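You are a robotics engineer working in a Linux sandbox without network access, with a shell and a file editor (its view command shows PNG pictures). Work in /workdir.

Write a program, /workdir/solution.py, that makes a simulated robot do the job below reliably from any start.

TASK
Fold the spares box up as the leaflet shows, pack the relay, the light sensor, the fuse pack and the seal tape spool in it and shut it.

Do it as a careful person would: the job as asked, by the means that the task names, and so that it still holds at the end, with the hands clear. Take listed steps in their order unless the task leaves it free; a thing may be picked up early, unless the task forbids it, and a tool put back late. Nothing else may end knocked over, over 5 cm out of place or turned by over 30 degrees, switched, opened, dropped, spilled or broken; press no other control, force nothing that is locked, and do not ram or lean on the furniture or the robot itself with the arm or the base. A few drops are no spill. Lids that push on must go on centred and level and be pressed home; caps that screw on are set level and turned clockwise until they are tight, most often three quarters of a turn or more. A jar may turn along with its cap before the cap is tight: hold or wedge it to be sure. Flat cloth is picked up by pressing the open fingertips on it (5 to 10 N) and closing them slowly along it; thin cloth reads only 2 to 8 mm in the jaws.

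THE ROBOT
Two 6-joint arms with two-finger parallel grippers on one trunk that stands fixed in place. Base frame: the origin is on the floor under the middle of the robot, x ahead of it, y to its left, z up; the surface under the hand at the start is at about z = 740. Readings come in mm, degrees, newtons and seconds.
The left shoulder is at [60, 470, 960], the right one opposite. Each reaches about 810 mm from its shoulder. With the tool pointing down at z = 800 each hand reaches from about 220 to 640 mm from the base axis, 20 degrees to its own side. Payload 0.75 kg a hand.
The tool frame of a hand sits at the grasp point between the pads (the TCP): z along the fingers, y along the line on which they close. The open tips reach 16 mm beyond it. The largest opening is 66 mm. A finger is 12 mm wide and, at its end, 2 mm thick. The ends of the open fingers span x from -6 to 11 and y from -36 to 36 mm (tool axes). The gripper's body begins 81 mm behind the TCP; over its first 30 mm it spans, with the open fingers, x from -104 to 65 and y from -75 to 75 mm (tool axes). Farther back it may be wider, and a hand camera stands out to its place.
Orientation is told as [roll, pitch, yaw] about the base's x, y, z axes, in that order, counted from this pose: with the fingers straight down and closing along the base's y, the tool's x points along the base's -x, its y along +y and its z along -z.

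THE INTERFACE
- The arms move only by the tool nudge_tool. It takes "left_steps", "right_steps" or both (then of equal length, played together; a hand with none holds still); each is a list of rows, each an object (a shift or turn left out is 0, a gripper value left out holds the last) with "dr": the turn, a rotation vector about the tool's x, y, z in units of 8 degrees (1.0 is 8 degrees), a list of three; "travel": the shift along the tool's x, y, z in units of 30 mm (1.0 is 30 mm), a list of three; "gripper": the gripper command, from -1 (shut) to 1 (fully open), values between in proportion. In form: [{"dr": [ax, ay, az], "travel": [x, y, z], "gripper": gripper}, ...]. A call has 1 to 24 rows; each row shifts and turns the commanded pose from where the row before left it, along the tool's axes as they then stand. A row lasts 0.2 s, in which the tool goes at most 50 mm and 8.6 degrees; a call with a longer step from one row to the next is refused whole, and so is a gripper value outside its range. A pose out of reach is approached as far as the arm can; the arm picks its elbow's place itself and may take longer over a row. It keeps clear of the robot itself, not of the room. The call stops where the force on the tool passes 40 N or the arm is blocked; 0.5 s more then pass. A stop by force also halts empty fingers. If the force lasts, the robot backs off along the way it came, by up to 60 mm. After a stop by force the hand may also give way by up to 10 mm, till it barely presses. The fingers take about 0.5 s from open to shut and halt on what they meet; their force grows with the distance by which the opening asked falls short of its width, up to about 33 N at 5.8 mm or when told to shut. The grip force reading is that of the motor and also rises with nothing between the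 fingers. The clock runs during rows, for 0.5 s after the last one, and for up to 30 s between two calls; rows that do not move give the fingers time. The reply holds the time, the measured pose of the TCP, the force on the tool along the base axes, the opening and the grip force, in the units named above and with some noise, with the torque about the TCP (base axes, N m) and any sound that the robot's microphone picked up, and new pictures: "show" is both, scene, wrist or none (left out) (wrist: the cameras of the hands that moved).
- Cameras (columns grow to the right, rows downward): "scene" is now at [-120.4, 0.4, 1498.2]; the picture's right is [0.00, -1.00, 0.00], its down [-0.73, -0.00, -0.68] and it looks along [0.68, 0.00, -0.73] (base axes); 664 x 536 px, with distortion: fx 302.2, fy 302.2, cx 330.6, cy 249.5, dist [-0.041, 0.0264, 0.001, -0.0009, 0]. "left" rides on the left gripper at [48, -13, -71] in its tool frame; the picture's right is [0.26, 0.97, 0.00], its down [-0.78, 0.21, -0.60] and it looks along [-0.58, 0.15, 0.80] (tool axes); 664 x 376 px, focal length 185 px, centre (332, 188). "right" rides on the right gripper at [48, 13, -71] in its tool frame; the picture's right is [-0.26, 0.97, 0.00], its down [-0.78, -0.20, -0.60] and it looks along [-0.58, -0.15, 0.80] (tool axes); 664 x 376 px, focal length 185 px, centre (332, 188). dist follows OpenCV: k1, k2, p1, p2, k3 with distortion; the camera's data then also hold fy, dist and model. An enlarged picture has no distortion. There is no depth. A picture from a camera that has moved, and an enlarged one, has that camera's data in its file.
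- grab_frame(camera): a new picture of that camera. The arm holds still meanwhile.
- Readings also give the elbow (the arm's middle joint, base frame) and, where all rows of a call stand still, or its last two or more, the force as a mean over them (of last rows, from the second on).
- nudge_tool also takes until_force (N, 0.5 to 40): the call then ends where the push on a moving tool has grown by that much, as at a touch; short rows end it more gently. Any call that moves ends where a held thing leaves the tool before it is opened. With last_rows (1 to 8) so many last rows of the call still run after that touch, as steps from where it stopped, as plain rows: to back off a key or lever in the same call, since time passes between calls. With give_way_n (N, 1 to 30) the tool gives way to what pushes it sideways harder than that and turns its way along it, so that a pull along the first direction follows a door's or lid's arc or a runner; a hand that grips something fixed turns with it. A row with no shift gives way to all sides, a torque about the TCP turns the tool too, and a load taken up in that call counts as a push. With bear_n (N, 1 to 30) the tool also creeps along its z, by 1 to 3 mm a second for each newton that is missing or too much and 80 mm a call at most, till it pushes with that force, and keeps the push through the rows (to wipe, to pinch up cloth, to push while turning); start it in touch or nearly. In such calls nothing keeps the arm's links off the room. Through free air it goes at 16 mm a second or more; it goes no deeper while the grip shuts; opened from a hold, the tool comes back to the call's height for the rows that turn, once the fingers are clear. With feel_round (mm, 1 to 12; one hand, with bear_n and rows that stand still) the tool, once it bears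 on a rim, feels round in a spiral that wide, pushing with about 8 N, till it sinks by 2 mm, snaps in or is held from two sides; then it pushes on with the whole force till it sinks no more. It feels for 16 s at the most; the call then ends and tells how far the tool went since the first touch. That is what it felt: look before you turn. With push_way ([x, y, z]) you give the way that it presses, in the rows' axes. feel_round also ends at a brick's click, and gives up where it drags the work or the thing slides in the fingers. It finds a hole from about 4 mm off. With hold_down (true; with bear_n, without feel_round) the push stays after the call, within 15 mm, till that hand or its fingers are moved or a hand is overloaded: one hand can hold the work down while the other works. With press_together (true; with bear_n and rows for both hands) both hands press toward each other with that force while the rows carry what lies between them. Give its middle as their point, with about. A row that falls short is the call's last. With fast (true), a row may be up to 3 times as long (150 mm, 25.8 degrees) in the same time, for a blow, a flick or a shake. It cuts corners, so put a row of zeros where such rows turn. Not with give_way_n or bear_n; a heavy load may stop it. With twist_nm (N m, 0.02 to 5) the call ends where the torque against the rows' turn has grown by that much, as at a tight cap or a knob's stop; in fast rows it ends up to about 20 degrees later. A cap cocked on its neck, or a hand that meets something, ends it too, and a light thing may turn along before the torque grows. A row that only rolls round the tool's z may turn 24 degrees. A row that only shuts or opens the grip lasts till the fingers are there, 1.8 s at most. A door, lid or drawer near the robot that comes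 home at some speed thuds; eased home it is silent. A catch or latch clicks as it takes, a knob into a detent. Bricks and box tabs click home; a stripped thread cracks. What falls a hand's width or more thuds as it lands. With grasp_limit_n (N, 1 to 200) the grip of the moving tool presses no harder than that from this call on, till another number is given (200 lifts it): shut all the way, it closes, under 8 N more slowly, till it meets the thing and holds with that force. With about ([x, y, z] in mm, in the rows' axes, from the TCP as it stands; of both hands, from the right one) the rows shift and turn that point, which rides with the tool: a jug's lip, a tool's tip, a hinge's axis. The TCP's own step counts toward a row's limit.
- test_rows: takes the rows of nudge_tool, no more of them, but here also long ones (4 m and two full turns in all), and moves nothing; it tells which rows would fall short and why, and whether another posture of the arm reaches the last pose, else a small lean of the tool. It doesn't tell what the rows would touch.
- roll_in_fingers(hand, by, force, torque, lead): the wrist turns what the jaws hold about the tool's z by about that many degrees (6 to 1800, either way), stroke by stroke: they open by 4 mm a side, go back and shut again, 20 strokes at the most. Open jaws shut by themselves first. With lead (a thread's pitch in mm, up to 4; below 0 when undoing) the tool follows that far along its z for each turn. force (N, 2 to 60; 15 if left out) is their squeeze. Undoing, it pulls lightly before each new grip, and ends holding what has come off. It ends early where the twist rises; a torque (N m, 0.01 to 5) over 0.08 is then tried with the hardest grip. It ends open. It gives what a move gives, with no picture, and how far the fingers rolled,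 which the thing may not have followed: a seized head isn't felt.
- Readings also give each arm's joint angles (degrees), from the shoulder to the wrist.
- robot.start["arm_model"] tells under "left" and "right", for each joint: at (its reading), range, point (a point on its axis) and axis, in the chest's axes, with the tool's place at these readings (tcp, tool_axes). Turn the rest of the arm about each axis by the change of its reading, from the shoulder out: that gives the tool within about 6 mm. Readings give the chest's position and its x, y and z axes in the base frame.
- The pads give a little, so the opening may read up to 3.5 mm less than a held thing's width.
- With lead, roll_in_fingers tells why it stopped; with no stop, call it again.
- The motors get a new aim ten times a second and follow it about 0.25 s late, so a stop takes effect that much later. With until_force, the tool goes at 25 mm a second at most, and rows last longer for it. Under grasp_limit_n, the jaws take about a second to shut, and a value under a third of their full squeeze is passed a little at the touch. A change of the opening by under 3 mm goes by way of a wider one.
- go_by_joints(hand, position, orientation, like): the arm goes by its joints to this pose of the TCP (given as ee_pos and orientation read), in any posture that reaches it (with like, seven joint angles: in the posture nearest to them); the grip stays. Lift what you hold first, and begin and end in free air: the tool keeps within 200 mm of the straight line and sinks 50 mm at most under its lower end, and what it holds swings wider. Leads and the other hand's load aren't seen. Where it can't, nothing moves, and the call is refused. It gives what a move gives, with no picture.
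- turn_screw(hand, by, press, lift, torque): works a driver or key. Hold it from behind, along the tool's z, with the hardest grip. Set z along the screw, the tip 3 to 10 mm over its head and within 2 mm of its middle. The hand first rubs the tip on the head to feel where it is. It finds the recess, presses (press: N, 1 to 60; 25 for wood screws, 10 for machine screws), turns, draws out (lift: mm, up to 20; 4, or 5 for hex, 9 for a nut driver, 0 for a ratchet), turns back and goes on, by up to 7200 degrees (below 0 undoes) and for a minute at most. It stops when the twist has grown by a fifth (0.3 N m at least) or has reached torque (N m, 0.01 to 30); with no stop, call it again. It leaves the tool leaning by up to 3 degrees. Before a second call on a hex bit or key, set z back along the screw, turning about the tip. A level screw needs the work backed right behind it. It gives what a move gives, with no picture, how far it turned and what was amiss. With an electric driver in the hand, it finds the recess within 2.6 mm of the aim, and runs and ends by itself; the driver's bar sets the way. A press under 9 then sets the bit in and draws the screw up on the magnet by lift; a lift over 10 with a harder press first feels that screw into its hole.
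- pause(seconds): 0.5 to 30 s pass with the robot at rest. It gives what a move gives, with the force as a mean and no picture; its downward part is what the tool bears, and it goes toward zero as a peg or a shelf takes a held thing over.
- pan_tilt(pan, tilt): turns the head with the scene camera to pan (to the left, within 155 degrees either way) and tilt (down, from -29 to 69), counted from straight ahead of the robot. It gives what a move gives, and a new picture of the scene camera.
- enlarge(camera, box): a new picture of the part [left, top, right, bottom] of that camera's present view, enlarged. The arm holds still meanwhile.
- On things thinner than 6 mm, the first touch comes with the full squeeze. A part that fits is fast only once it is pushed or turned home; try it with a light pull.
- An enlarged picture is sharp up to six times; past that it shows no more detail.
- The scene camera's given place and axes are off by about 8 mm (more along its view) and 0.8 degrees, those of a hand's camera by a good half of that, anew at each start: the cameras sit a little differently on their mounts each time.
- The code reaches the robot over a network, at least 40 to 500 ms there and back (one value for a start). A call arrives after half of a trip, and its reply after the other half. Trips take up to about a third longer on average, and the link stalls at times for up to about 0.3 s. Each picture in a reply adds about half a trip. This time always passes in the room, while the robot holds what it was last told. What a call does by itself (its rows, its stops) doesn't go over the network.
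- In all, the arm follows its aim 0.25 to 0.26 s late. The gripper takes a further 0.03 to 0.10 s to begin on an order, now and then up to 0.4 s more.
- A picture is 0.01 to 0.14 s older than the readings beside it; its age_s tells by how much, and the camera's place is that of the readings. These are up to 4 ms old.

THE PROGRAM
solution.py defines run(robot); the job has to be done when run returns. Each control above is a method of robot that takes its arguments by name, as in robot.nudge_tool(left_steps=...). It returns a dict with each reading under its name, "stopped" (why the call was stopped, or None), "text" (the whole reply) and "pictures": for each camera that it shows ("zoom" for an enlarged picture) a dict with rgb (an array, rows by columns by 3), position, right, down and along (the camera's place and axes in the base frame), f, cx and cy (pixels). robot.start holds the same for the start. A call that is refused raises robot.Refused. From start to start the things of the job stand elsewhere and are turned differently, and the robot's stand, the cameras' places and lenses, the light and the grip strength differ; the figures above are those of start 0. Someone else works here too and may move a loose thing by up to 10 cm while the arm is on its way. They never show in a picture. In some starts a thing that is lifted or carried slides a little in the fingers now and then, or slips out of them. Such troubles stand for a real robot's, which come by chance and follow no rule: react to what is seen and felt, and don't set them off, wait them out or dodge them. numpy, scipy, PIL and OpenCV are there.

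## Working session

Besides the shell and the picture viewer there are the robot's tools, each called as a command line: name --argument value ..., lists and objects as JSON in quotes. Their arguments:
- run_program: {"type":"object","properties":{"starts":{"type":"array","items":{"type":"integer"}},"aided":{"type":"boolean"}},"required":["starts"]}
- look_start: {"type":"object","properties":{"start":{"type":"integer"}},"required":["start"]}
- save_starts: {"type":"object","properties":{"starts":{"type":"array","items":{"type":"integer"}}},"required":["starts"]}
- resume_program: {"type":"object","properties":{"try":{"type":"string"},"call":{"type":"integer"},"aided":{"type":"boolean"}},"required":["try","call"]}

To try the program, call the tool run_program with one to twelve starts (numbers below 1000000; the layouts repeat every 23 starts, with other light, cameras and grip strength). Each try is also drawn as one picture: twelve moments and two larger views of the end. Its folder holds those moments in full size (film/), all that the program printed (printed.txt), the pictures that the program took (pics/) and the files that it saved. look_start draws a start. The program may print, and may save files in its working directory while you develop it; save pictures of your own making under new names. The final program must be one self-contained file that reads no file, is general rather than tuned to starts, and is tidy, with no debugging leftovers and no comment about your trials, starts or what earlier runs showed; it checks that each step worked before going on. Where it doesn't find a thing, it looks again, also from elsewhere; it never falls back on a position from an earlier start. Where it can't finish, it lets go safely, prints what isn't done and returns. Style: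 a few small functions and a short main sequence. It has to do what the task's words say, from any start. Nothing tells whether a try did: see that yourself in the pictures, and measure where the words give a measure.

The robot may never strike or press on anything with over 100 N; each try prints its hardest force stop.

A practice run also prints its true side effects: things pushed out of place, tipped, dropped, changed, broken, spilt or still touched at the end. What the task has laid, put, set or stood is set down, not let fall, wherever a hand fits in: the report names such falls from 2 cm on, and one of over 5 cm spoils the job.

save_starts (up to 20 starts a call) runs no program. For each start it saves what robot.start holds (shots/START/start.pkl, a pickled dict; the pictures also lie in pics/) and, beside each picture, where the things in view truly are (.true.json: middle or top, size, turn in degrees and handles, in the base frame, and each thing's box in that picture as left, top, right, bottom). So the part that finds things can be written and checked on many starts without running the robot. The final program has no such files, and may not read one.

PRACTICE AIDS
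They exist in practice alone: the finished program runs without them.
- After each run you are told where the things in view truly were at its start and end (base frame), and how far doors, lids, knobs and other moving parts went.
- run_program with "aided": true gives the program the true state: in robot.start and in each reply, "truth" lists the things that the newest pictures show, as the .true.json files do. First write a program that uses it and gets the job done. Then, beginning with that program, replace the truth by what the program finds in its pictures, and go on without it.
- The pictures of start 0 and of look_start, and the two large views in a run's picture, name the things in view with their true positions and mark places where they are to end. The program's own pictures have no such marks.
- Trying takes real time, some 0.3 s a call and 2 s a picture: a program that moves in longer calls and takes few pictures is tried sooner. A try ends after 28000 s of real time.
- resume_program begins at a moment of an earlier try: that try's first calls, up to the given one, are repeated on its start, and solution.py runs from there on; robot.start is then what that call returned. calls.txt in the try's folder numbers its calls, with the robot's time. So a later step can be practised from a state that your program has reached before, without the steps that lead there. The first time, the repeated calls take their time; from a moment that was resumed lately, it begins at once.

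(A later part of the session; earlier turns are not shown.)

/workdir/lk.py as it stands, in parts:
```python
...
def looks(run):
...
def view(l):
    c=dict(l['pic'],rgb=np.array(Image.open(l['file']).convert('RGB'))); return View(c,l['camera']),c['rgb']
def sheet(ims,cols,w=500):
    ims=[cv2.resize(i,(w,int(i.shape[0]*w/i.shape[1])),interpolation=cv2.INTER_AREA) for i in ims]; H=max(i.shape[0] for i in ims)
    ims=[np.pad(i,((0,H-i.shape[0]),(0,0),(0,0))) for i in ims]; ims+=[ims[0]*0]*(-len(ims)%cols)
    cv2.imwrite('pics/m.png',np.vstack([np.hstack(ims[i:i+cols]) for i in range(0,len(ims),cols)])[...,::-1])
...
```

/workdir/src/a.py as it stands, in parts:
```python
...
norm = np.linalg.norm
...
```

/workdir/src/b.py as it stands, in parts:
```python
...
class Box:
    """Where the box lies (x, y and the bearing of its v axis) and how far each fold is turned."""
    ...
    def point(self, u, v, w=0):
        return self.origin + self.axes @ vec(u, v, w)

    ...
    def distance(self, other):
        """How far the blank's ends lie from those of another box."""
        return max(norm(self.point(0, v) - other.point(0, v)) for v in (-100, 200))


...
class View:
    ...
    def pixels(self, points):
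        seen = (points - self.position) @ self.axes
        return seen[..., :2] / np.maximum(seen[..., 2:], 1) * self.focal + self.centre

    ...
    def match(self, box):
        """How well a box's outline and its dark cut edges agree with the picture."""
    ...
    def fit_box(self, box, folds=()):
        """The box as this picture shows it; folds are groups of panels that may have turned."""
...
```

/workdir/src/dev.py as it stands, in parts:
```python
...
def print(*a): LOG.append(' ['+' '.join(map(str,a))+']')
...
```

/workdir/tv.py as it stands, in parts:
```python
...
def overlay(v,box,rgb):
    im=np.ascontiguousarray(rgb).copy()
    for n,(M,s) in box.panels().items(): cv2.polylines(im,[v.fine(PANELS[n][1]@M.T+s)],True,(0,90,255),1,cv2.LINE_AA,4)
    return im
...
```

run_program --starts '[0,3,13,17]' --aided true

```text
start 0: the program ran to its end; ended at 1135 s after 564 calls; force stops 1, the hardest at 41 N; side effects: none; picture: runs/064_start0/film.png
truly, at the start (base frame, mm): spares box middle [466.0, -14.0, 741.0], turned 164.0 degrees; relay middle [506.0, 218.0, 750.0], turned 64.0 degrees; spares box inside top [465.0, -15.0, 743.0], turned 164.0 degrees; light sensor middle [516.0, 350.0, 749.0], turned -75.0 degrees; fuse pack middle [489.0, -383.0, 749.0], turned 138.0 degrees; seal tape spool middle [345.0, -340.0, 748.0], turned 47.0 degrees; spares box right front ear middle [386.0, 110.0, 741.0], turned to -0.0 degrees (shut 90.0, open 0.0); spares box inner wall middle [506.0, 131.0, 741.0], turned to 0.0 degrees (shut 90.0, open 0.0); spares box wall top middle [499.0, 105.0, 741.0], turned to -0.0 degrees (shut 90.0, open 0.0); spares box front wall middle [492.0, 79.0, 741.0], turned to -0.0 degrees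 (shut 90.0, open 0.0); spares box right side middle [359.0, 16.0, 741.0], turned to 0.0 degrees (shut 90.0, open 0.0); spares box right lid wing middle [318.0, -169.0, 741.0], turned to 0.0 degrees (shut 90.0, open 0.0); spares box right back ear middle [333.0, -75.0, 741.0], turned to 0.0 degrees (shut 90.0, open 0.0); spares box lid middle [415.0, -193.0, 741.0], turned to -0.0 degrees (shut 90.0, open 0.0); spares box left front ear middle [598.0, 50.0, 741.0], turned to -0.0 degrees (shut 90.0, open 0.0); spares box lid flap middle [392.0, -276.0, 741.0], turned to 0.0 degrees (shut 90.0, open 0.0)
truly, at the end (base frame, mm): spares box middle [385.0, -15.0, 741.0], turned -180.0 degrees; relay middle [394.0, 10.0, 753.0], turned -89.0 degrees; spares box inside top [385.0, -17.0, 743.0], turned -180.0 degrees; light sensor middle [445.0, -7.0, 752.0], turned -109.0 degrees; fuse pack middle [339.0, 10.0, 752.0], turned -93.0 degrees; seal tape spool middle [410.0, -47.0, 751.0], turned 78.0 degrees; spares box lid flap middle [386.0, -136.0, 911.0], turned to 81.0 degrees (shut 90.0, open 0.0); spares box right lid wing middle [303.0, -122.0, 846.0], turned to 88.5 degrees (shut 90.0, open 0.0); spares box lid middle [386.0, -138.0, 839.0], turned to 34.0 degrees (shut 90.0, open 0.0); spares box left lid wing middle [464.0, -121.0, 846.0], turned to 102.3 degrees (shut 90.0, open 0.0); spares box wall top middle [384.0, 53.0, 789.0], turned to 93.1 degrees (shut 90.0, open 0.0); spares box right back ear middle [326.0, -81.0, 766.0], turned to 96.3 degrees (shut 90.0, open 0.0); spares box back wall middle [386.0, -105.0, 758.0], turned to 42.2 degrees (shut 90.0, open 0.0); spares box front wall middle [384.0, 57.0, 766.0], turned to 89.4 degrees (shut 90.0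, open 0.0); spares box inner wall middle [384.0, 49.0, 765.0], turned to 86.0 degrees (shut 90.0, open 0.0); spares box left back ear middle [445.0, -80.0, 766.0], turned to 95.6 degrees (shut 90.0, open 0.0)
truly, parts that move: spares box right front ear turns from 90 (shut) to 0 (open) degrees: -0 at the start, -73.1 to 166.3 on the way, 89.6 at the end; spares box inner wall turns from 90 (shut) to 0 (open) degrees: 0 at the start, 0 to 109.9 on the way, 86 at the end; spares box wall top turns from 90 (shut) to 0 (open) degrees: -0 at the start, -0 to 97.3 on the way, 93.1 at the end; spares box front wall turns from 90 (shut) to 0 (open) degrees: -0 at the start, -0.5 to 91.3 on the way, 89.4 at the end; spares box right side turns from 90 (shut) to 0 (open) degrees: 0 at the start, 0 to 160.1 on the way, 89.7 at the end; spares box right lid wing turns from 90 (shut) to 0 (open) degrees: 0 at the start, 0 to 165 on the way, 88.5 at the end; spares box right back ear turns from 90 (shut) to 0 (open) degrees: 0 at the start, -76.2 to 165.1 on the way, 96.3 at the end; spares box lid turns from 90 (shut) to 0 (open) degrees: -0 at the start, -2.2 to 71.8 on the way, 34 at the end
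0 finding blank: 16/16 16/16 [ 467.6 -11.1 -105.5] off[1.6 2.9 0.5] edge224
58 folding near side: |w0.4 e-2,-2,0 F16,-3,0 | e-2,-2,-1 F11,0,-3 |up e-4,-4,2 F14,-3,0 ns:22 nbe:-43 nfe:-41 ns:95
89 folding far side:
89 sliding box: |w-0.0 e1,0,0 F-13,0,0 ns:90 | e1,0,-2 F-15,-1,-1 |up e1,0,-2 F-15,2,-2 fs:18 fbe:-30
131 turning in near front ear: nfe:97
154 turning in far front ear:
175 turning in near back ear: nbe:97
200 turning in far back ear: fbe:97 nfe:92
222 raising front wall:
241 locking front wall: |over e-3,-1,0 F0,2,4 ffe:90 fs:90 fw:88 iw:39 nfe:90 wt:97 |pinch8 e6,0,-2 F2,-1,3 fw:90 iw:110 wt:70 |loose8.5/25 e3,0,-2 F-1,1,2 [ 264 heard: click, click] |top e0,1,0 F-2,1,32 iw:92 wt:89 |open e0,1,-1 F0,0,36 iw:87 wt:92 tilt1 moved5
270 packing relay:
284 packing light sensor:
299 packing fuse pack: moved6
314 packing seal tape spool:
329 folding near wing:
329 sliding box: ERR[-2.1 0. 0.2] moved11 |w-0.4 e-2,0,0 F16,4,6 | e-2,0,0 F14,1,-2 nw:3 |up e-4,1,1 F15,5,2 nw:22 nw?60/98 nw:98 wt:91 [folding the near wing: not yet] iw:88
398 folding far wing: |w0.1 e1,-1,0 F-16,-1,-2 | e1,-1,-1 F-15,0,-2 |up e1,-1,-1 F-15,0,-1 fw:19
429 folding flap: |w0.2 e1,-1,0 F0,15,1 fw:103 | e1,-1,-1 F-2,14,-2 |up e2,-3,3 F0,16,1 fl:24 fl:79
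457 raising back wall:
457 sliding box: ERR[-3.3 -0.8 0.5] moved5 moved5 ERR[-2.2 -1. 0.9] moved5 bw:17 iw:92 nw:90 wt:88
485 shutting lid: ERR[-3.9 0.2 0.8] moved6 [shutting the lid: stopped in row 8 (right hand): the force on the tool passed its limit at 41 N] ERR[ 2.2 -24. -18.8] li?53/39 li?53/39 moved32 fl:81 iw:93 li:39 wt:86 [shutting the lid: not yet]
512 sliding box: ERR[ 2.3 -25.7 -16.7] moved8 ERR[ -3.8 -29.7 -25.3] moved116 [sliding the box: not yet] ERR[ -5.3 -31.4 -23.5] moved6 ERR[ -2.2 -37.2 -35.8] moved151 [sliding the box: not yet] ERR[ -3.3 -41. -25.4] moved38 ERR[ -3.8 -40.2 -27.1] moved7 [sliding the box: the jaws have missed the wall] ERR[ 0.4 -39.3 -35.2] moved24 [sliding the box: not yet] ERR[ -3. -41.6 -27.5] moved25 ERR[ -3.4 -40.5 -29.9] moved9 [sliding the box: the jaws have missed the wall] ERR[ 1.5 -40.9 -31.5] moved15 [sliding the box: not yet] ERR[ -1.7 -41.1 -31. ] [sliding the box: the jaws have missed the wall] ERR[ -1.2 -39.4 -35.7] moved17 [sliding the box: not yet] [Not done: sliding the box, and the steps after it.]
564 calls 1134 s

start 3: the program ran to its end; ended at 898 s after 516 calls; force stops 0; side effects: none; picture: runs/064_start3/film.png
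truly, at the start (base frame, mm): spares box middle [408.0, -30.0, 741.0], turned 7.0 degrees; relay middle [418.0, 323.0, 750.0], turned -177.0 degrees; spares box inside top [408.0, -28.0, 743.0], turned 7.0 degrees; light sensor middle [662.0, 258.0, 749.0], turned 22.0 degrees; fuse pack middle [433.0, -308.0, 749.0], turned 10.0 degrees; seal tape spool middle [562.0, -346.0, 748.0], turned 73.0 degrees; spares box left lid wing middle [284.0, 145.0, 741.0], turned to 0.0 degrees (shut 90.0, open 0.0); spares box lid middle [384.0, 155.0, 741.0], turned to 0.0 degrees (shut 90.0, open 0.0); spares box back wall middle [396.0, 65.0, 741.0], turned to -0.0 degrees (shut 90.0, open 0.0); spares box left back ear middle [286.0, 50.0, 741.0], turned to 0.0 degrees (shut 90.0, open 0.0); spares box inner wall middle [428.0, -179.0, 741.0], turned to 0.0 degrees (shut 90.0, open 0.0); spares box lid flap middle [373.0, 240.0, 741.0], turned to 0.0 degrees (shut 90.0, open 0.0); spares box wall top middle [424.0, -152.0, 741.0], turned to -0.0 degrees (shut 90.0, open 0.0); spares box front wall middle [421.0, -125.0, 741.0], turned to -0.0 degrees (shut 90.0, open 0.0); spares box right lid wing middle [483.0, 171.0, 741.0], turned to 0.0 degrees (shut 90.0, open 0.0); spares box left side middle [298.0, -44.0, 741.0], turned to 0.0 degrees (shut 90.0, open 0.0)
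truly, at the end (base frame, mm): spares box middle [411.0, -150.0, 742.0], turned -4.0 degrees; relay middle [407.0, -182.0, 754.0], turned -98.0 degrees; spares box inside top [411.0, -148.0, 743.0], turned -4.0 degrees; light sensor middle [367.0, -174.0, 752.0], turned -93.0 degrees; fuse pack middle [454.0, -168.0, 753.0], turned 86.0 degrees; seal tape spool middle [412.0, -112.0, 752.0], turned 160.0 degrees; spares box wall top middle [407.0, -218.0, 790.0], turned to 90.1 degrees (shut 90.0, open 0.0); spares box front wall middle [406.0, -222.0, 766.0], turned to 89.4 degrees (shut 90.0, open 0.0); spares box inner wall middle [407.0, -215.0, 766.0], turned to 89.1 degrees (shut 90.0, open 0.0); spares box left side middle [325.0, -144.0, 766.0], turned to 89.8 degrees (shut 90.0, open 0.0); spares box left back ear middle [356.0, -80.0, 766.0], turned to 94.6 degrees (shut 90.0, open 0.0); spares box right side middle [498.0, -156.0, 766.0], turned to 89.2 degrees (shut 90.0, open 0.0); spares box lid flap middle [429.0, 122.0, 742.0], turned to 0.1 degrees (shut 90.0, open 0.0); spares box left lid wing middle [344.0, 44.0, 759.0], turned to 99.2 degrees (shut 90.0, open 0.0); spares box right back ear middle [475.0, -88.0, 766.0], turned to 95.3 degrees (shut 90.0, open 0.0); spares box back wall middle [417.0, -54.0, 742.0], turned to -0.0 degrees (shut 90.0, open 0.0)
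truly, parts that move: spares box left lid wing turns from 90 (shut) to 0 (open) degrees: 0 at the start, 0 to 166.9 on the way, 99.2 at the end; spares box lid turns from 90 (shut) to 0 (open) degrees: 0 at the start, -0.1 to 0.1 on the way, 0 at the end; spares box back wall turns from 90 (shut) to 0 (open) degrees: -0 at the start, -0.7 to 0.5 on the way, -0 at the end; spares box left back ear turns from 90 (shut) to 0 (open) degrees: 0 at the start, -65.2 to 163 on the way, 94.6 at the end; spares box inner wall turns from 90 (shut) to 0 (open) degrees: 0 at the start, 0 to 109.4 on the way, 89.1 at the end; spares box lid flap turns from 90 (shut) to 0 (open) degrees: 0 at the start, 0 to 0.1 on the way, 0.1 at the end; spares box wall top turns from 90 (shut) to 0 (open) degrees: -0 at the start, -0 to 97.3 on the way, 90.1 at the end; spares box front wall turns from 90 (shut) to 0 (open) degrees: -0 at the start, -0 to 91.3 on the way, 89.4 at the end
0 finding blank: 15/16 16/16 [412.4 -32.9 97.5] off[ 4.4 -2.9 0.5] edge255
58 folding near side: |w-0.9 e2,1,-1 F19,-7,7 | e1,1,-3 F15,-3,-1 |up e-1,0,0 F15,-3,0 ns:22 ns?70/93 nfe?-22/-34 nbe?-25/-35 nbe:-35 nfe:-34 ns:93 [folding the near side: not yet]
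115 folding far side:
115 sliding box: |w-1.2 e4,3,0 F-14,1,-2 fs:2 ns:90 | e4,2,-2 F-13,2,-2 |up e4,2,-2 F-14,0,-1 fs:21 ffe:-12
156 turning in near front ear: nfe:94
180 turning in far front ear: ffe:96
201 turning in near back ear: nbe:95
225 turning in far back ear: nfe:91
246 raising front wall: moved5 fw:16
265 locking front wall: |over e-3,-4,-2 F-1,5,0 fbe:96 ffe:90 fs:90 fw:88 iw:39 wt:96 |pinch21 e5,4,-4 F-1,3,-1 iw:75 wt:88 |loose8.9/8 e3,-2,-3 F0,0,-1 fw:90 iw:109 wt:71 [ 289 heard: click, click] |top e1,1,2 F1,3,33 iw:90 wt:90 |open e0,1,1 F-1,2,34 iw:88 wt:92
295 packing relay:
313 packing light sensor: moved9
328 packing fuse pack:
342 packing seal tape spool:
357 folding near wing:
357 sliding box: |w0.7 e-1,0,0 F14,5,4 | e-3,1,-1 F12,1,-3 |up e-45,19,9 F-1,0,-2 |w0.8 e-5,1,0 F15,3,1 | e-6,2,0 F14,2,-2 nw:2 |up e-52,22,12 F-1,0,-1 nw:0 |w1.0 e-7,2,2 F15,1,2 | e-8,3,0 F12,0,-1 |up e-51,24,10 F0,-1,-2 |w1.0 e-9,3,0 F15,3,2 | e-10,3,-1 F15,6,-2 nw:2 |up e-52,25,9 F0,1,-1 nw:0 [folding the near wing: the edge does not lift] moved11 [folding the near wing: not yet] |w0.7 e-2,-1,0 F17,9,6 | e-2,0,0 F10,-2,-1 nw:4 |up e-5,2,0 F14,2,-2 nw:19 ERR[-1. -0.7 -1.2] moved5 [folding the near wing: not yet] ERR[-1.2 -0.4 -1.2] ERR[-0.2 -0.5 -1. ] [folding the near wing: not yet] [folding the near wing: not yet] nw?59/99 nw:99 [folding the near wing: not yet] [Not done: folding the near wing, and the steps after it.]
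516 calls 898 s

start 13: the program ran to its end; ended at 1023 s after 583 calls; force stops 0; side effects: none; picture: runs/064_start13/film.png
truly, at the start (base frame, mm): spares box middle [413.0, 71.0, 741.0], turned 158.0 degrees; relay middle [401.0, 355.0, 750.0], turned 63.0 degrees; spares box inside top [412.0, 70.0, 743.0], turned 158.0 degrees; light sensor middle [482.0, 299.0, 749.0], turned -78.0 degrees; fuse pack middle [361.0, -273.0, 749.0], turned 26.0 degrees; seal tape spool middle [518.0, -309.0, 748.0], turned -46.0 degrees; spares box right front ear middle [347.0, 203.0, 741.0], turned to -0.0 degrees (shut 90.0, open 0.0); spares box inner wall middle [469.0, 210.0, 741.0], turned to 0.0 degrees (shut 90.0, open 0.0); spares box wall top middle [459.0, 186.0, 741.0], turned to -0.0 degrees (shut 90.0, open 0.0); spares box front wall middle [449.0, 160.0, 741.0], turned to -0.0 degrees (shut 90.0, open 0.0); spares box lid flap middle [311.0, -181.0, 741.0], turned to 0.0 degrees (shut 90.0, open 0.0); spares box lid middle [343.0, -101.0, 741.0], turned to 0.0 degrees (shut 90.0, open 0.0); spares box right lid wing middle [249.0, -67.0, 741.0], turned to 0.0 degrees (shut 90.0, open 0.0); spares box left lid wing middle [435.0, -142.0, 741.0], turned to 0.0 degrees (shut 90.0, open 0.0); spares box right side middle [310.0, 113.0, 741.0], turned to 0.0 degrees (shut 90.0, open 0.0); spares box back wall middle [377.0, -17.0, 741.0], turned to -0.0 degrees (shut 90.0, open 0.0)
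truly, at the end (base frame, mm): spares box middle [408.0, 3.0, 741.0], turned -176.0 degrees; spares box inside top [409.0, 1.0, 743.0], turned -176.0 degrees; light sensor middle [450.0, 38.0, 752.0], turned -85.0 degrees; fuse pack middle [361.0, 32.0, 752.0], turned 92.0 degrees; seal tape spool middle [405.0, -23.0, 751.0], turned 46.0 degrees; spares box wall top middle [403.0, 71.0, 790.0], turned to 83.3 degrees (shut 90.0, open 0.0); spares box right back ear middle [354.0, -69.0, 766.0], turned to 92.4 degrees (shut 90.0, open 0.0); spares box lid flap middle [404.0, 63.0, 774.0], turned to 88.8 degrees (shut 90.0, open 0.0); spares box right front ear middle [346.0, 67.0, 766.0], turned to 89.6 degrees (shut 90.0, open 0.0); spares box front wall middle [403.0, 74.0, 766.0], turned to 89.4 degrees (shut 90.0, open 0.0); spares box inner wall middle [404.0, 67.0, 767.0], turned to 95.8 degrees (shut 90.0, open 0.0); spares box back wall middle [414.0, -70.0, 766.0], turned to 87.6 degrees (shut 90.0, open 0.0); spares box lid middle [409.0, -4.0, 792.0], turned to 90.7 degrees (shut 90.0, open 0.0); spares box left back ear middle [473.0, -59.0, 766.0], turned to 92.8 degrees (shut 90.0, open 0.0); spares box right lid wing middle [328.0, -7.0, 774.0], turned to 93.2 degrees (shut 90.0, open 0.0); spares box right side middle [322.0, -4.0, 766.0], turned to 89.9 degrees (shut 90.0, open 0.0)
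truly, parts that move: spares box right front ear turns from 90 (shut) to 0 (open) degrees: -0 at the start, -73.5 to 167.8 on the way, 89.6 at the end; spares box inner wall turns from 90 (shut) to 0 (open) degrees: 0 at the start, 0 to 110.5 on the way, 95.8 at the end; spares box wall top turns from 90 (shut) to 0 (open) degrees: -0 at the start, -0 to 91.5 on the way, 83.3 at the end; spares box front wall turns from 90 (shut) to 0 (open) degrees: -0 at the start, -0 to 91.4 on the way, 89.4 at the end; spares box lid flap turns from 90 (shut) to 0 (open) degrees: 0 at the start, 0 to 141.9 on the way, 88.8 at the end; spares box lid turns from 90 (shut) to 0 (open) degrees: 0 at the start, -1.6 to 92.1 on the way, 90.7 at the end; spares box right lid wing turns from 90 (shut) to 0 (open) degrees: 0 at the start, 0 to 164.4 on the way, 93.2 at the end; spares box left lid wing turns from 90 (shut) to 0 (open) degrees: 0 at the start, 0 to 172 on the way, 102.6 at the end
0 finding blank: 14/16 16/16 [ 404.7 73. -111.8] off[-8.3 2. 0.2] edge243
58 folding near side: |w-0.0 e-2,-1,1 F15,-4,3 | e-2,-1,0 F11,-1,-2 ns:2 |up e-4,-3,3 F14,-3,-1 ns:23 ns?63/95 nfe?-19/-41 nbe?2/-43 nbe:-43 nfe:-41 ns:95 [folding the near side: not yet] ns?63/95 nfe?-25/-42 nbe?2/-43 [folding the near side: not yet]
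143 folding far side:
143 sliding box: |w0.6 e0,0,-1 F-12,-1,0 ns:90 | e1,0,-2 F-15,0,-2 |up e1,-1,-1 F-16,0,-3 fs:19 ffe:-31
188 turning in near front ear: nfe:98 ns:87
211 turning in far front ear: ffe:96
234 turning in near back ear: ffe:90 nbe:99
257 turning in far back ear: nfe:92 ns:89
278 raising front wall: moved6 fw:15 li:3 ns:91
297 locking front wall: |over e-2,-3,-1 F0,1,3 bw:3 fbe:96 fs:88 fw:87 iw:65 wt:74 |pinch8 e5,-2,-7 F-1,2,-1 fw:90 iw:110 nfe:90 wt:70 |loose8.7/7 e4,-2,-6 F-3,3,-1 [ 320 heard: click, click] |top e1,-1,-1 F0,2,33 iw:94 wt:86 tilt1 |open e1,-1,-1 F1,2,33 bw:-1 iw:88 wt:91 tilt1 moved4 li:0
326 packing relay:
340 packing light sensor: ERR[-2.5 0.5 0.6]
354 packing fuse pack: ERR[-2. 0.3 1. ] moved10
369 packing seal tape spool:
384 folding near wing:
384 sliding box: ERR[-2.8 0.2 1.3] moved4 ERR[-2.1 0.2 1.1] moved10 |w0.1 e-4,0,0 F17,8,8 fs:90 ns:89 | e-5,0,1 F13,4,-1 nw:4 |up e-8,3,1 F11,2,0 nw:21 moved6 nw:98 wt:89
429 folding far wing: |w2.0 e-1,0,1 F-10,4,1 | e0,0,-1 F-16,-1,-2 nbe:98 |up e-1,1,-2 F-17,1,-3 fw:14 iw:90 [folding the far wing: not yet] |w2.0 e1,-1,1 F-14,0,0 fw:12 | e2,-1,1 F-13,1,0 fw:14 |up e3,-1,1 F-12,2,0 fw:30
490 folding flap: |w1.3 e0,2,-1 F3,15,4 fw:103 | e1,1,-2 F1,14,-2 |up e1,1,-1 F1,16,-2 fl:17 moved4 fl:81
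519 raising back wall:
519 sliding box: ERR[-2.6 0.1 1. ] moved6 ERR[-1.5 -0.2 1.4] moved4 ERR[-2.6 -0.3 0.8] moved14 bw:18 iw:94 nw:90 wt:86
547 shutting lid:
547 sliding box: ERR[-3.1 -0.4 0.9] ERR[-1.6 0.4 1.1] moved14 ERR[-3.1 0.3 1.6] ERR[-3.1 -1. 0.3] li?86/91 li?86/91 moved17 bw:88 fbe:93 fl:89 iw:96 li:91 nbe:92 wt:83 [The box is folded, packed and shut.]
583 calls 1023 s

start 17: the program ran to its end; ended at 1135 s after 576 calls; force stops 0; side effects: none; picture: runs/064_start17/film.png
truly, at the start (base frame, mm): spares box middle [448.0, 21.0, 741.0], turned -159.0 degrees; relay middle [523.0, 423.0, 750.0], turned 92.0 degrees; spares box inside top [448.0, 19.0, 743.0], turned -159.0 degrees; light sensor middle [561.0, 229.0, 749.0], turned 103.0 degrees; fuse pack middle [667.0, -216.0, 749.0], turned 149.0 degrees; seal tape spool middle [640.0, -307.0, 748.0], turned 106.0 degrees; spares box inner wall middle [393.0, 161.0, 741.0], turned to 0.0 degrees (shut 90.0, open 0.0); spares box right front ear middle [309.0, 71.0, 741.0], turned to -0.0 degrees (shut 90.0, open 0.0); spares box wall top middle [403.0, 136.0, 741.0], turned to -0.0 degrees (shut 90.0, open 0.0); spares box front wall middle [413.0, 110.0, 741.0], turned to -0.0 degrees (shut 90.0, open 0.0); spares box right side middle [345.0, -19.0, 741.0], turned to 0.0 degrees (shut 90.0, open 0.0); spares box left front ear middle [515.0, 152.0, 741.0], turned to -0.0 degrees (shut 90.0, open 0.0); spares box left side middle [551.0, 61.0, 741.0], turned to 0.0 degrees (shut 90.0, open 0.0); spares box right back ear middle [380.0, -108.0, 741.0], turned to 0.0 degrees (shut 90.0, open 0.0); spares box back wall middle [483.0, -68.0, 741.0], turned to -0.0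 degrees (shut 90.0, open 0.0); spares box left back ear middle [585.0, -27.0, 741.0], turned to 0.0 degrees (shut 90.0, open 0.0)
truly, at the end (base frame, mm): spares box middle [435.0, 153.0, 742.0], turned -178.0 degrees; relay middle [438.0, 188.0, 753.0], turned 103.0 degrees; spares box inside top [435.0, 151.0, 743.0], turned -178.0 degrees; light sensor middle [479.0, 184.0, 752.0], turned 89.0 degrees; fuse pack middle [393.0, 172.0, 752.0], turned -90.0 degrees; seal tape spool middle [436.0, 128.0, 752.0], turned -163.0 degrees; spares box wall top middle [433.0, 221.0, 790.0], turned to 88.6 degrees (shut 90.0, open 0.0); spares box right side middle [348.0, 150.0, 766.0], turned to 89.1 degrees (shut 90.0, open 0.0); spares box front wall middle [433.0, 225.0, 766.0], turned to 89.4 degrees (shut 90.0, open 0.0); spares box inner wall middle [433.0, 217.0, 766.0], turned to 90.5 degrees (shut 90.0, open 0.0); spares box right back ear middle [377.0, 86.0, 766.0], turned to 97.2 degrees (shut 90.0, open 0.0); spares box lid flap middle [443.0, -119.0, 742.0], turned to 0.4 degrees (shut 90.0, open 0.0); spares box left side middle [521.0, 155.0, 766.0], turned to 89.7 degrees (shut 90.0, open 0.0); spares box left back ear middle [496.0, 89.0, 766.0], turned to 95.0 degrees (shut 90.0, open 0.0); spares box right lid wing middle [340.0, -39.0, 742.0], turned to 0.9 degrees (shut 90.0, open 0.0); spares box back wall middle [438.0, 57.0, 742.0], turned to -0.0 degrees (shut 90.0, open 0.0)
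truly, parts that move: spares box inner wall turns from 90 (shut) to 0 (open) degrees: 0 at the start, 0 to 110 on the way, 90.5 at the end; spares box right front ear turns from 90 (shut) to 0 (open) degrees: -0 at the start, -73.4 to 165.1 on the way, 89.6 at the end; spares box wall top turns from 90 (shut) to 0 (open) degrees: -0 at the start, -0 to 97.1 on the way, 88.6 at the end; spares box front wall turns from 90 (shut) to 0 (open) degrees: -0 at the start, -0 to 91.3 on the way, 89.4 at the end; spares box right side turns from 90 (shut) to 0 (open) degrees: 0 at the start, 0 to 159.9 on the way, 89.1 at the end; spares box left front ear turns from 90 (shut) to 0 (open) degrees: -0 at the start, -49.1 to 164.4 on the way, 89.6 at the end; spares box left side turns from 90 (shut) to 0 (open) degrees: 0 at the start, 0 to 152.1 on the way, 89.7 at the end; spares box right back ear turns from 90 (shut) to 0 (open) degrees: 0 at the start, -75.5 to 167.7 on the way, 97.2 at the end
0,0 F14,-2,1 fbe:-23 fs:90 | e-1,0,-1 F12,0,-2 ns:2 |up e-3,0,2 F14,-3,0 ns:24 ns?72/95 nfe?-30/-41 nbe?-33/-43 nbe:-43 nfe:-41 ns:95 [folding the near side: not yet]
157 turning in near front ear:
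157 sliding box: nfe:97
189 turning in far front ear: ffe:97
212 turning in near back ear: ffe:92 nbe:99
235 turning in far back ear: nfe:92
256 raising front wall: moved5 fw:16
275 locking front wall: |over e-3,-2,1 F0,1,4 fbe:96 ffe:89 fw:87 iw:49 nfe:90 ns:91 wt:86 |pinch8 e5,-1,-1 F2,0,3 fw:90 iw:110 wt:70 |loose8.1/24 e3,-1,-1 F0,0,0 [ 300 heard: click, click] |top e0,-1,4 F1,5,35 iw:97 wt:83 tilt1 |open e0,-1,3 F0,4,36 iw:86 wt:93 tilt1 ERR[-3.9 0. 0. ] wt?89/93
306 packing relay: ERR[-3.8 0.1 -0. ]
320 packing light sensor:
334 packing fuse pack: moved10
349 packing seal tape spool:
364 folding near wing:
364 sliding box: ERR[-3.7 0.7 0. ] moved5 moved10 |w2.0 e-2,0,0 F16,3,4 iw:89 | e-2,0,-2 F13,1,-2 |up e-47,23,11 F0,0,-1 |w2.0 e-4,1,0 F16,4,2 | e-4,1,-2 F14,0,-2 |up e-51,27,10 F0,1,-2 |w2.0 e-5,2,0 F18,4,4 | e-6,3,-2 F15,3,-2 |up e-6,4,-2 F17,2,-1 nw:13 moved5 nbe:97 nw:0 wt:90 [folding the near wing: not yet] |w2.0 e-5,2,0 F13,2,1 | e-5,2,-1 F12,0,-2 |up e-5,3,-2 F13,2,-2 nw:14 ERR[-2.1 0.1 0.7] moved7 nw:0 [folding the near wing: not yet] moved4 |w2.0 e-3,1,1 F15,2,2 | e-4,1,-1 F12,0,-3 |up e-44,23,12 F0,0,-2 |w2.0 e-6,2,1 F14,0,2 | e-6,2,0 F14,-1,-2 nw:2 |up e-46,23,13 F0,-1,-1 |w2.0 e-7,3,1 F17,4,2 nw:0 | e-7,3,-1 F15,2,-3 |up e-52,31,12 F0,1,-1 |w2.0 e-8,3,2 F16,1,2 | e-9,4,0 F14,1,-1 |up e-51,29,12 F-1,1,-2 [folding the near wing: the edge does not lift] moved9 [folding the near wing: not yet] |w2.0 e-2,1,0 F17,7,4 | e-2,1,-1 F12,-1,-2 nw:3 |up e-44,24,12 F0,0,-1 nw:0 |w2.0 e-3,2,1 F17,4,3 | e-3,2,0 F13,0,-2 nw:3 |up e-49,28,13 F0,0,-1 nw:0 |w2.0 e-5,2,0 F16,0,1 | e-5,3,1 F12,-1,-1 nw:5 |up e-52,31,13 F0,1,-1 nw:0 |w2.0 e-7,4,1 F16,1,1 | e-8,5,-1 F15,3,-1 nw:2 |up e-53,31,13 F1,1,-1 nw:0 [folding the near wing: the edge does not lift] moved12 [folding the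 near wing: not yet]
527 sliding box: moved4 |w2.0 e-2,1,0 F17,5,4 iw:90 | e-3,1,-1 F14,4,-2 |up e-46,23,10 F0,0,-1 |w2.0 e-4,1,0 F16,3,1 | e-4,1,-1 F14,1,-3 |up e-52,28,11 F0,1,-1 |w2.0 e-6,2,1 F17,2,2 | e-6,3,0 F14,0,-2 nw:2 |up e-56,30,11 F-1,0,-1 nw:0 |w2.0 e-8,2,2 F16,1,2 | e-9,4,1 F14,0,-1 nw:3 |up e-52,27,11 F1,0,-1 nw:1 [folding the near wing: the edge does not lift] moved11 wt:89 [folding the near wing: not yet] [Not done: folding the near wing, and the steps after it.]
576 calls 1134 s
```

```bash
cd /workdir; cat lk.py; for s in 0 3 13 17; do python3 - <<E
import pickle
f=open('runs/064_start$s/looks.pkl','rb'); L=[]
try:
    while 1: L.append(pickle.load(f))
except EOFError: pass
print($s,[(i,l['n'],l['folds'][0][:9]) for i,l in enumerate(L) if l['folds']])
E
done
```

```text
import sys,glob,pickle
from tv import *
from PIL import Image
def looks(run):
    d=glob.glob(f'runs/{run}*')[0]; f=open(d+'/looks.pkl','rb'); L=[]
    while True:
        try: L.append(pickle.load(f))
        except EOFError: break
    pics={}
    for p in glob.glob(d+'/pics/*zoom.json'):
        j=json.load(open(p)); pics.setdefault((round(j['f']),round(j['cx']),round(j['cy']),j['age_s']),p[:-4]+'png')
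    for l in L:
        c=l['pic']; l['file']=pics.get((round(c['f']),round(c['cx']),round(c['cy']),c['age_s']))
    return [l for l in L if l['file']]
def view(l):
    c=dict(l['pic'],rgb=np.array(Image.open(l['file']).convert('RGB'))); return View(c,l['camera']),c['rgb']
def sheet(ims,cols,w=500):
    ims=[cv2.resize(i,(w,int(i.shape[0]*w/i.shape[1])),interpolation=cv2.INTER_AREA) for i in ims]; H=max(i.shape[0] for i in ims)
    ims=[np.pad(i,((0,H-i.shape[0]),(0,0),(0,0))) for i in ims]; ims+=[ims[0]*0]*(-len(ims)%cols)
    cv2.imwrite('pics/m.png',np.vstack([np.hstack(ims[i:i+cols]) for i in range(0,len(ims),cols)])[...,::-1])
if __name__=='__main__':
    L=looks(sys.argv[1]); ims=[]; lo,hi=eval(sys.argv[2])
    for l in L:
        if lo<=l['n']<=hi:
            v,rgb=view(l); b=Box(*l['after']); im=overlay(v,b,rgb); cv2.putText(im,f"{l['n']} {v.agreement(b):.2f}",(5,20),0,.7,(255,0,0),2); ims.append(im)
    sheet(ims,int(sys.argv[3]),int(sys.argv[4]))
0 [(4, 89, 'near side'), (9, 131, 'far side'), (12, 154, 'near fron'), (15, 175, 'far front'), (18, 200, 'near back'), (21, 222, 'far back '), (23, 241, 'front wal'), (26, 270, ('front wall', 'wall top', 'inner wall')), (35, 373, 'near wing'), (38, 398, 'near wing'), (41, 429, 'far wing'), (44, 457, 'flap'), (48, 485, 'back wall'), (50, 512, ('back wall', 'lid'))]
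3 [(4, 90, 'near side'), (7, 115, 'near side'), (12, 156, 'far side'), (15, 180, 'near fron'), (18, 201, 'far front'), (21, 225, 'near back'), (24, 246, 'far back '), (26, 265, 'front wal'), (29, 295, ('front wall', 'wall top', 'inner wall')), (38, 405, 'near wing'), (41, 436, 'near wing'), (44, 462, 'near wing'), (47, 489, 'near wing'), (50, 516, 'near wing')]
13 [(4, 90, 'near side'), (7, 118, 'near side'), (10, 143, 'near side'), (15, 188, 'far side'), (18, 211, 'near fron'), (21, 234, 'far front'), (24, 257, 'near back'), (27, 278, 'far back '), (29, 297, 'front wal'), (32, 326, ('front wall', 'wall top', 'inner wall')), (41, 429, 'near wing'), (44, 459, 'far wing'), (47, 490, 'far wing'), (50, 519, 'flap'), (54, 547, 'back wall'), (58, 583, ('back wall', 'lid'))]
17 [(4, 91, 'far side'), (9, 133, 'near side'), (12, 157, 'near side'), (17, 189, 'near fron'), (20, 212, 'far front'), (23, 235, 'near back'), (26, 256, 'far back '), (28, 275, 'front wal'), (31, 306, ('front wall', 'wall top', 'inner wall')), (40, 419, 'near wing'), (43, 453, 'near wing'), (46, 490, 'near wing'), (49, 527, 'near wing'), (54, 576, 'near wing')]
```

```bash
cd /workdir; cat > sel.py <<'E'
from lk import *
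ims=[]
for run,n in eval(sys.argv[1]):
    l=[l for l in looks(run) if l['n']==n][0]; v,rgb=view(l); b=Box(*l['after'])
    ims.append(overlay(v,b,rgb) if len(sys.argv)>4 else rgb)
sheet(ims,int(sys.argv[2]),int(sys.argv[3]))
E
python3 sel.py "[('064_start13',90),('064_start3',90),('064_start3',436),('064_start3',516)]" 2 700; sed -n 1,40p tv.py
```

```text
import pickle,json,time,sys
exec(open('src/a.py').read()+open('src/b.py').read())
np.set_printoptions(precision=1,suppress=True,linewidth=200)
def zoomed(c,box):
    l,t,r,b=box; k=664/(r-l); H=int((b-t)*k); f=c['f']*k; cx=(c['cx']-l)*k; cy=(c['cy']-t)*k
    x,y=np.meshgrid((np.arange(664)-cx)/f,(np.arange(H)-cy)/f); q=x*x+y*y; g=1+c['dist'][0]*q+c['dist'][1]*q*q
    return dict(c,f=f,cx=cx,cy=cy,rgb=cv2.remap(c['rgb'],(x*g*c['f']+c['cx']).astype('f4'),(y*g*c['f']+c['cy']).astype('f4'),cv2.INTER_CUBIC))
def overlay(v,box,rgb):
    im=np.ascontiguousarray(rgb).copy()
    for n,(M,s) in box.panels().items(): cv2.polylines(im,[v.fine(PANELS[n][1]@M.T+s)],True,(0,90,255),1,cv2.LINE_AA,4)
    return im
if __name__=='__main__':
  L=pickle.load(open('lay.pkl','rb')); print(len(BLANK_RIM))
  for n in range(20):
    c=pickle.load(open(f'shots/{n}/start.pkl','rb'))['pictures']['scene']; v=View(c)
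    P=v.pixels(np.array([(x,y,740) for x in(200,760) for y in(-520,520)],float)); v=View(zoomed(c,(*P.min(0),*P.max(0))))
    t=time.time(); b=max((v.fit_place(Box((430,0,h+d)),40) for h in(-90,90) for d in(-30,0,30)),key=v.match); T=L[n]['spares box']
    o=f"{n} {b.place[:2]-T[:2]} {wrap(b.place[2]-90-T[2]):.1f} ag{v.agreement(b):.2f} {time.time()-t:.1f}s e{v.table_edge()}"
    for s in SPARES:
        p=v.find(s); T=L[n][s.name]; o+=' -' if p is None else f" {(p[:2]-T[:2]).round().astype(int)}{(p[2]-T[2]+90)%180-90:.0f}"
    print(o)
```

View /workdir/pics/m.png

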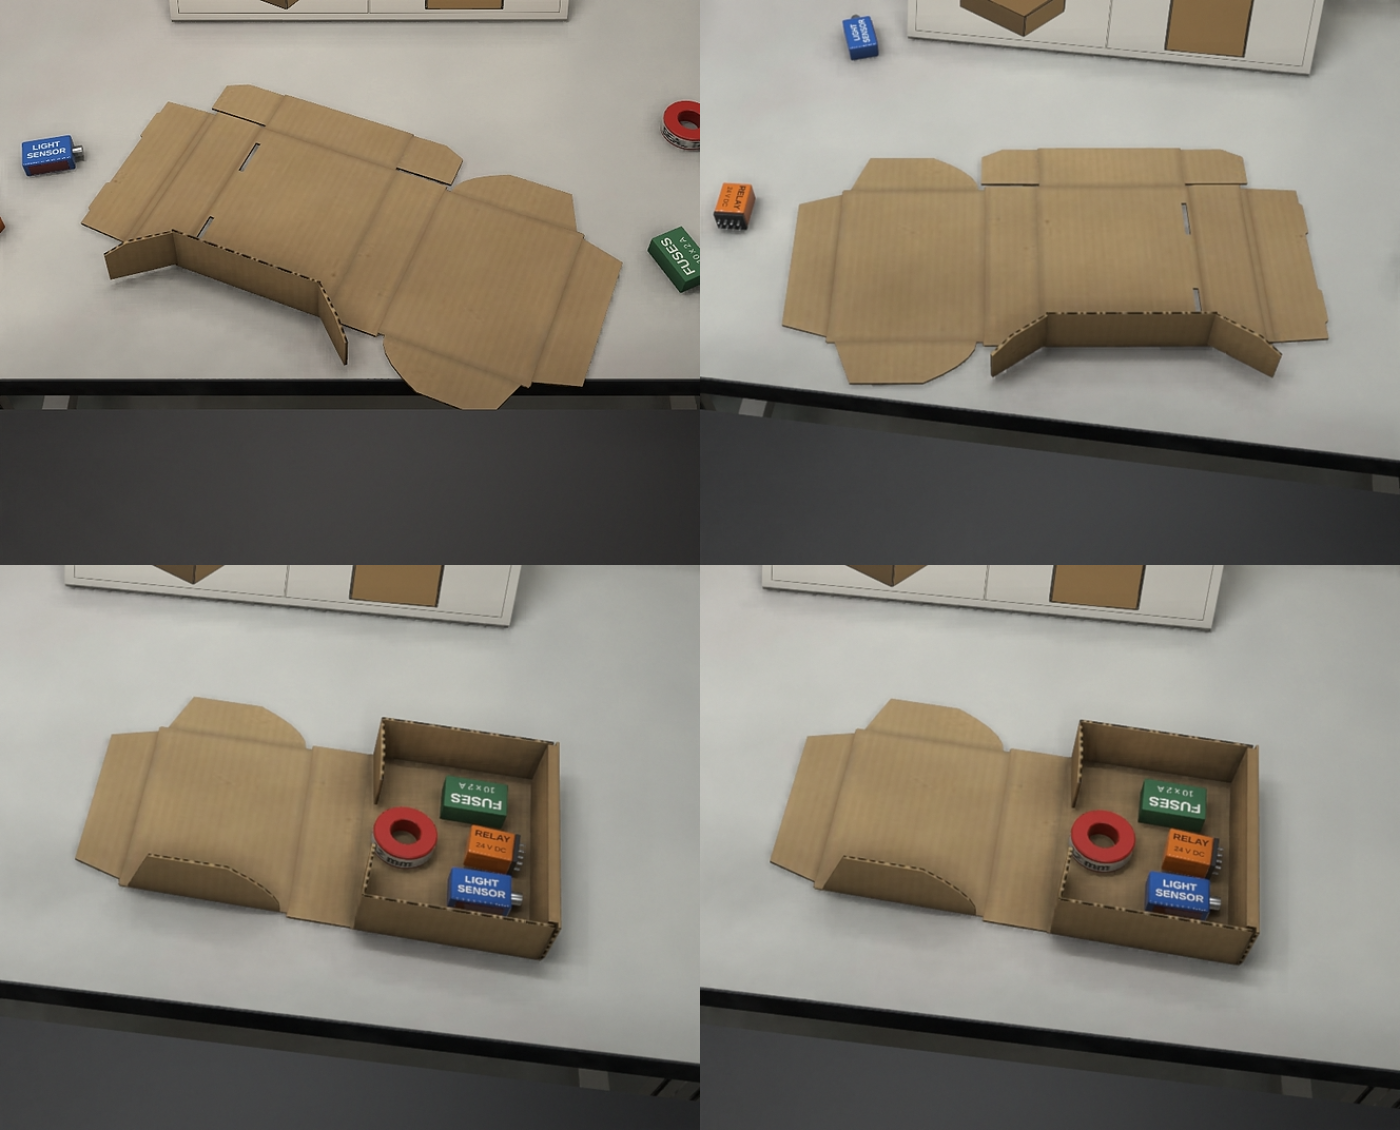

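```bash
cd /workdir; cat > ev.py <<'E'
from lk import *
import multiprocessing as mp
def one(a):
    run,l=a; v,rgb=view(l); b0=Box(*l['before']); T=l['truth']; folds=[[n] if isinstance(n,str) else n for n in l['folds']]
    t=time.time(); b=v.fit_box(b0,folds)
    if b.distance(b0)>30: b=v.fit_box(b,folds)
    e=b.place-T[0]-l['off']; o=''
    if norm(e[:2])>3 or abs(e[2])>1.3: o+=f' ERR{e}'
    o+=''.join(f' {n}:{b.angles[n]:.0f}/{T[1][n]:.0f}' for n in sorted({n for f in folds for n in f}) if n in T[1] and abs(b.angles[n]-T[1][n])>3.5)
    return (f"{run[:3]}.{run[9:]}.{l['n']}{o}" if o else None),time.time()-t,norm(e[:2]),abs(e[2])
if __name__=='__main__':
    runs=[d[5:] for p in sys.argv[1].split(',') for d in sorted(glob.glob(f'runs/{p}*'))]
    A=[(r,l) for r in runs for l in looks(r+'/') if l['truth'] and np.any(l['off']) and eval(sys.argv[2] if len(sys.argv)>2 else "l['folds']")]
    R=mp.Pool(2).map(one,A); print(' | '.join(r[0] for r in R if r[0])); print(len(R),'looks',np.mean([r[1:] for r in R],0).round(2).tolist())
E
sed -i "s#d=glob.glob(f'runs/{run}\*')\[0\]#d=glob.glob(f'runs/{run}' if run[-1]=='/' else f'runs/{run}*')[0]#" lk.py; time python3 ev.py 053,063,064
cat > cur.py <<'E'
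from lk import *
for run,n,name in eval(sys.argv[1]):
    l=[l for l in looks(run) if l['n']==n][0]; v,rgb=view(l); b=Box(*l['after'])
    S=np.array([v.match(Box(b.place,{**b.angles,name:a})) for a in range(0,130,5)]); print((S-S.max()).astype(int))
cv2.imwrite('pics/m.png',np.hstack([np.clip(v.cuts*1000+80,0,255),v.card*127+127]).astype('u1'))
E
python3 cur.py "[('064_start0',373,'near wing'),('064_start3',516,'near wing')]"
```

```text
053.19.309 inner wall:53/64 wall top:53/49 | 053.19.332 ERR[-3.   0.7  0.2] inner wall:50/59 | 053.19.356 inner wall:50/62 | 053.19.381 inner wall:50/62 | 053.19.407 inner wall:50/63 | 064.0.373 near wing:60/98 | 064.0.512 ERR[  2.4 -23.9 -18.5] lid:53/39 | 064.13.90 near back ear:2/-43 near front ear:-19/-41 near side:63/95 | 064.13.118 near back ear:2/-43 near front ear:-25/-42 near side:63/95 | 064.13.583 ERR[-3.1 -1.   0.3] lid:86/91 | 064.17.133 near back ear:-33/-43 near front ear:-30/-41 near side:72/95 | 064.17.306 ERR[-3.9  0.   0. ] wall top:89/93 | 064.3.90 near back ear:-25/-35 near front ear:-22/-34 near side:70/93 | 064.3.516 near wing:59/99
77 looks [2.05, 1.22, 0.6]
[-5164 -4904 -4613 -4285 -3924 -3536 -3120 -2658 -2174 -1675 -1157  -579    -4  -153  -230  -236  -240  -236  -223  -181     0   -78  -106  -133  -149  -155]
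[-4929 -4701 -4400 -4070 -3692 -3284 -2853 -2393 -1899 -1389  -875  -291     0  -152  -204  -213  -210  -216  -215  -204   -79  -106  -147  -169  -183  -193]
real	1m24.953s
user	2m42.403s
sys	0m1.454s
```

View /workdir/pics/m.png

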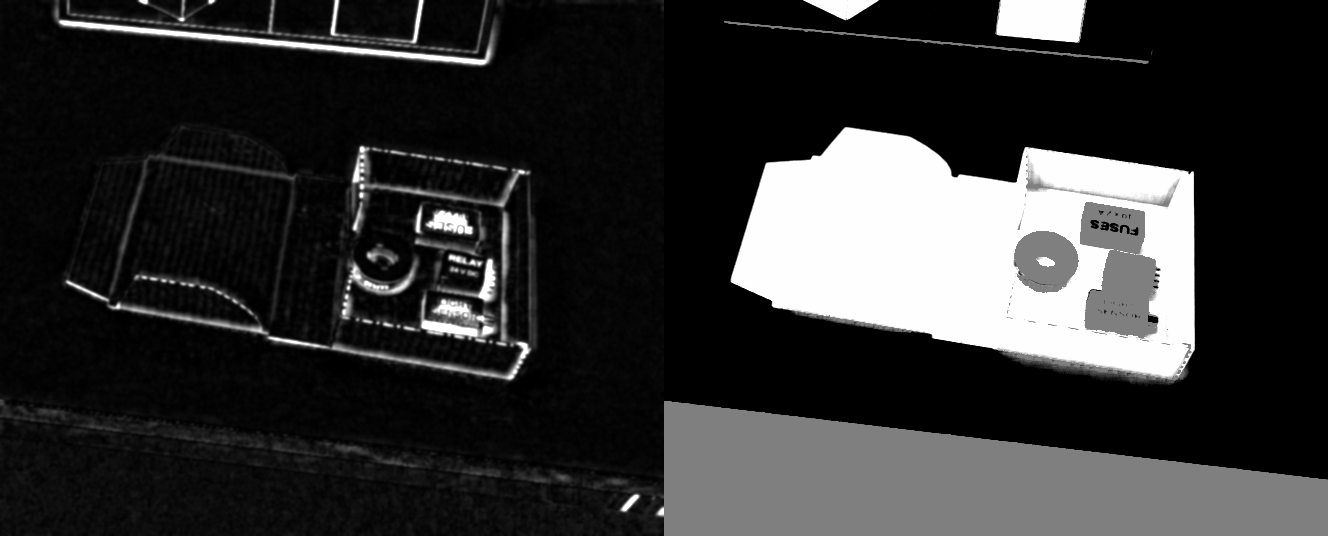

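```bash
cd /workdir; python3 - <<'E'
from lk import *
np.set_printoptions(precision=2,linewidth=220)
for run,n in [('064_start3',516),('064_start17',419),('064_start13',583)]:
    l=[l for l in looks(run) if l['n']==n][0]; v,rgb=view(l); T=l['truth']; b=Box(T[0]+l['off'],l['after'][1])
    for P in ([b.point(u,0,0) for u in range(80,104,2)],[b.point(u,100,3 ) for u in range(-80,-92,-1)]):
        p=np.round(v.pixels(np.array(P))).astype(int)
        print(v.saturation[p[:,1],p[:,0]],v.value[p[:,1],p[:,0]],sep='\n')
    print()
E
python3 sel.py "[('064_start0',512),('064_start13',583),('064_start17',419),('064_start0',485)]" 2 700 o
```

```text
[0.45 0.43 0.42 0.38 0.03 0.03 0.03 0.03 0.03 0.03 0.04 0.03]
[0.35 0.32 0.27 0.21 0.42 0.45 0.46 0.48 0.51 0.54 0.59 0.69]
[0.35 0.35 0.35 0.35 0.35 0.31 0.21 0.08 0.07 0.01 0.01 0.01]
[0.8  0.8  0.81 0.8  0.8  0.77 0.78 0.92 0.94 0.91 0.92 0.94]

[0.43 0.41 0.41 0.22 0.02 0.02 0.02 0.02 0.03 0.02 0.02 0.01]
[0.31 0.3  0.27 0.24 0.36 0.39 0.41 0.43 0.46 0.47 0.5  0.52]
[0.36 0.35 0.35 0.35 0.32 0.32 0.28 0.09 0.02 0.   0.   0.  ]
[0.79 0.79 0.8  0.8  0.81 0.81 0.68 0.97 0.92 0.92 0.93 0.93]

[0.43 0.42 0.44 0.09 0.03 0.03 0.02 0.04 0.05 0.05 0.04 0.03]
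[0.39 0.34 0.27 0.36 0.43 0.46 0.49 0.51 0.53 0.56 0.59 0.7 ]
[0.01 0.01 0.01 0.01 0.01 0.02 0.01 0.   0.01 0.01 0.   0.01]
[0.87 0.87 0.87 0.88 0.88 0.88 0.88 0.88 0.88 0.9  0.9  0.91]
```

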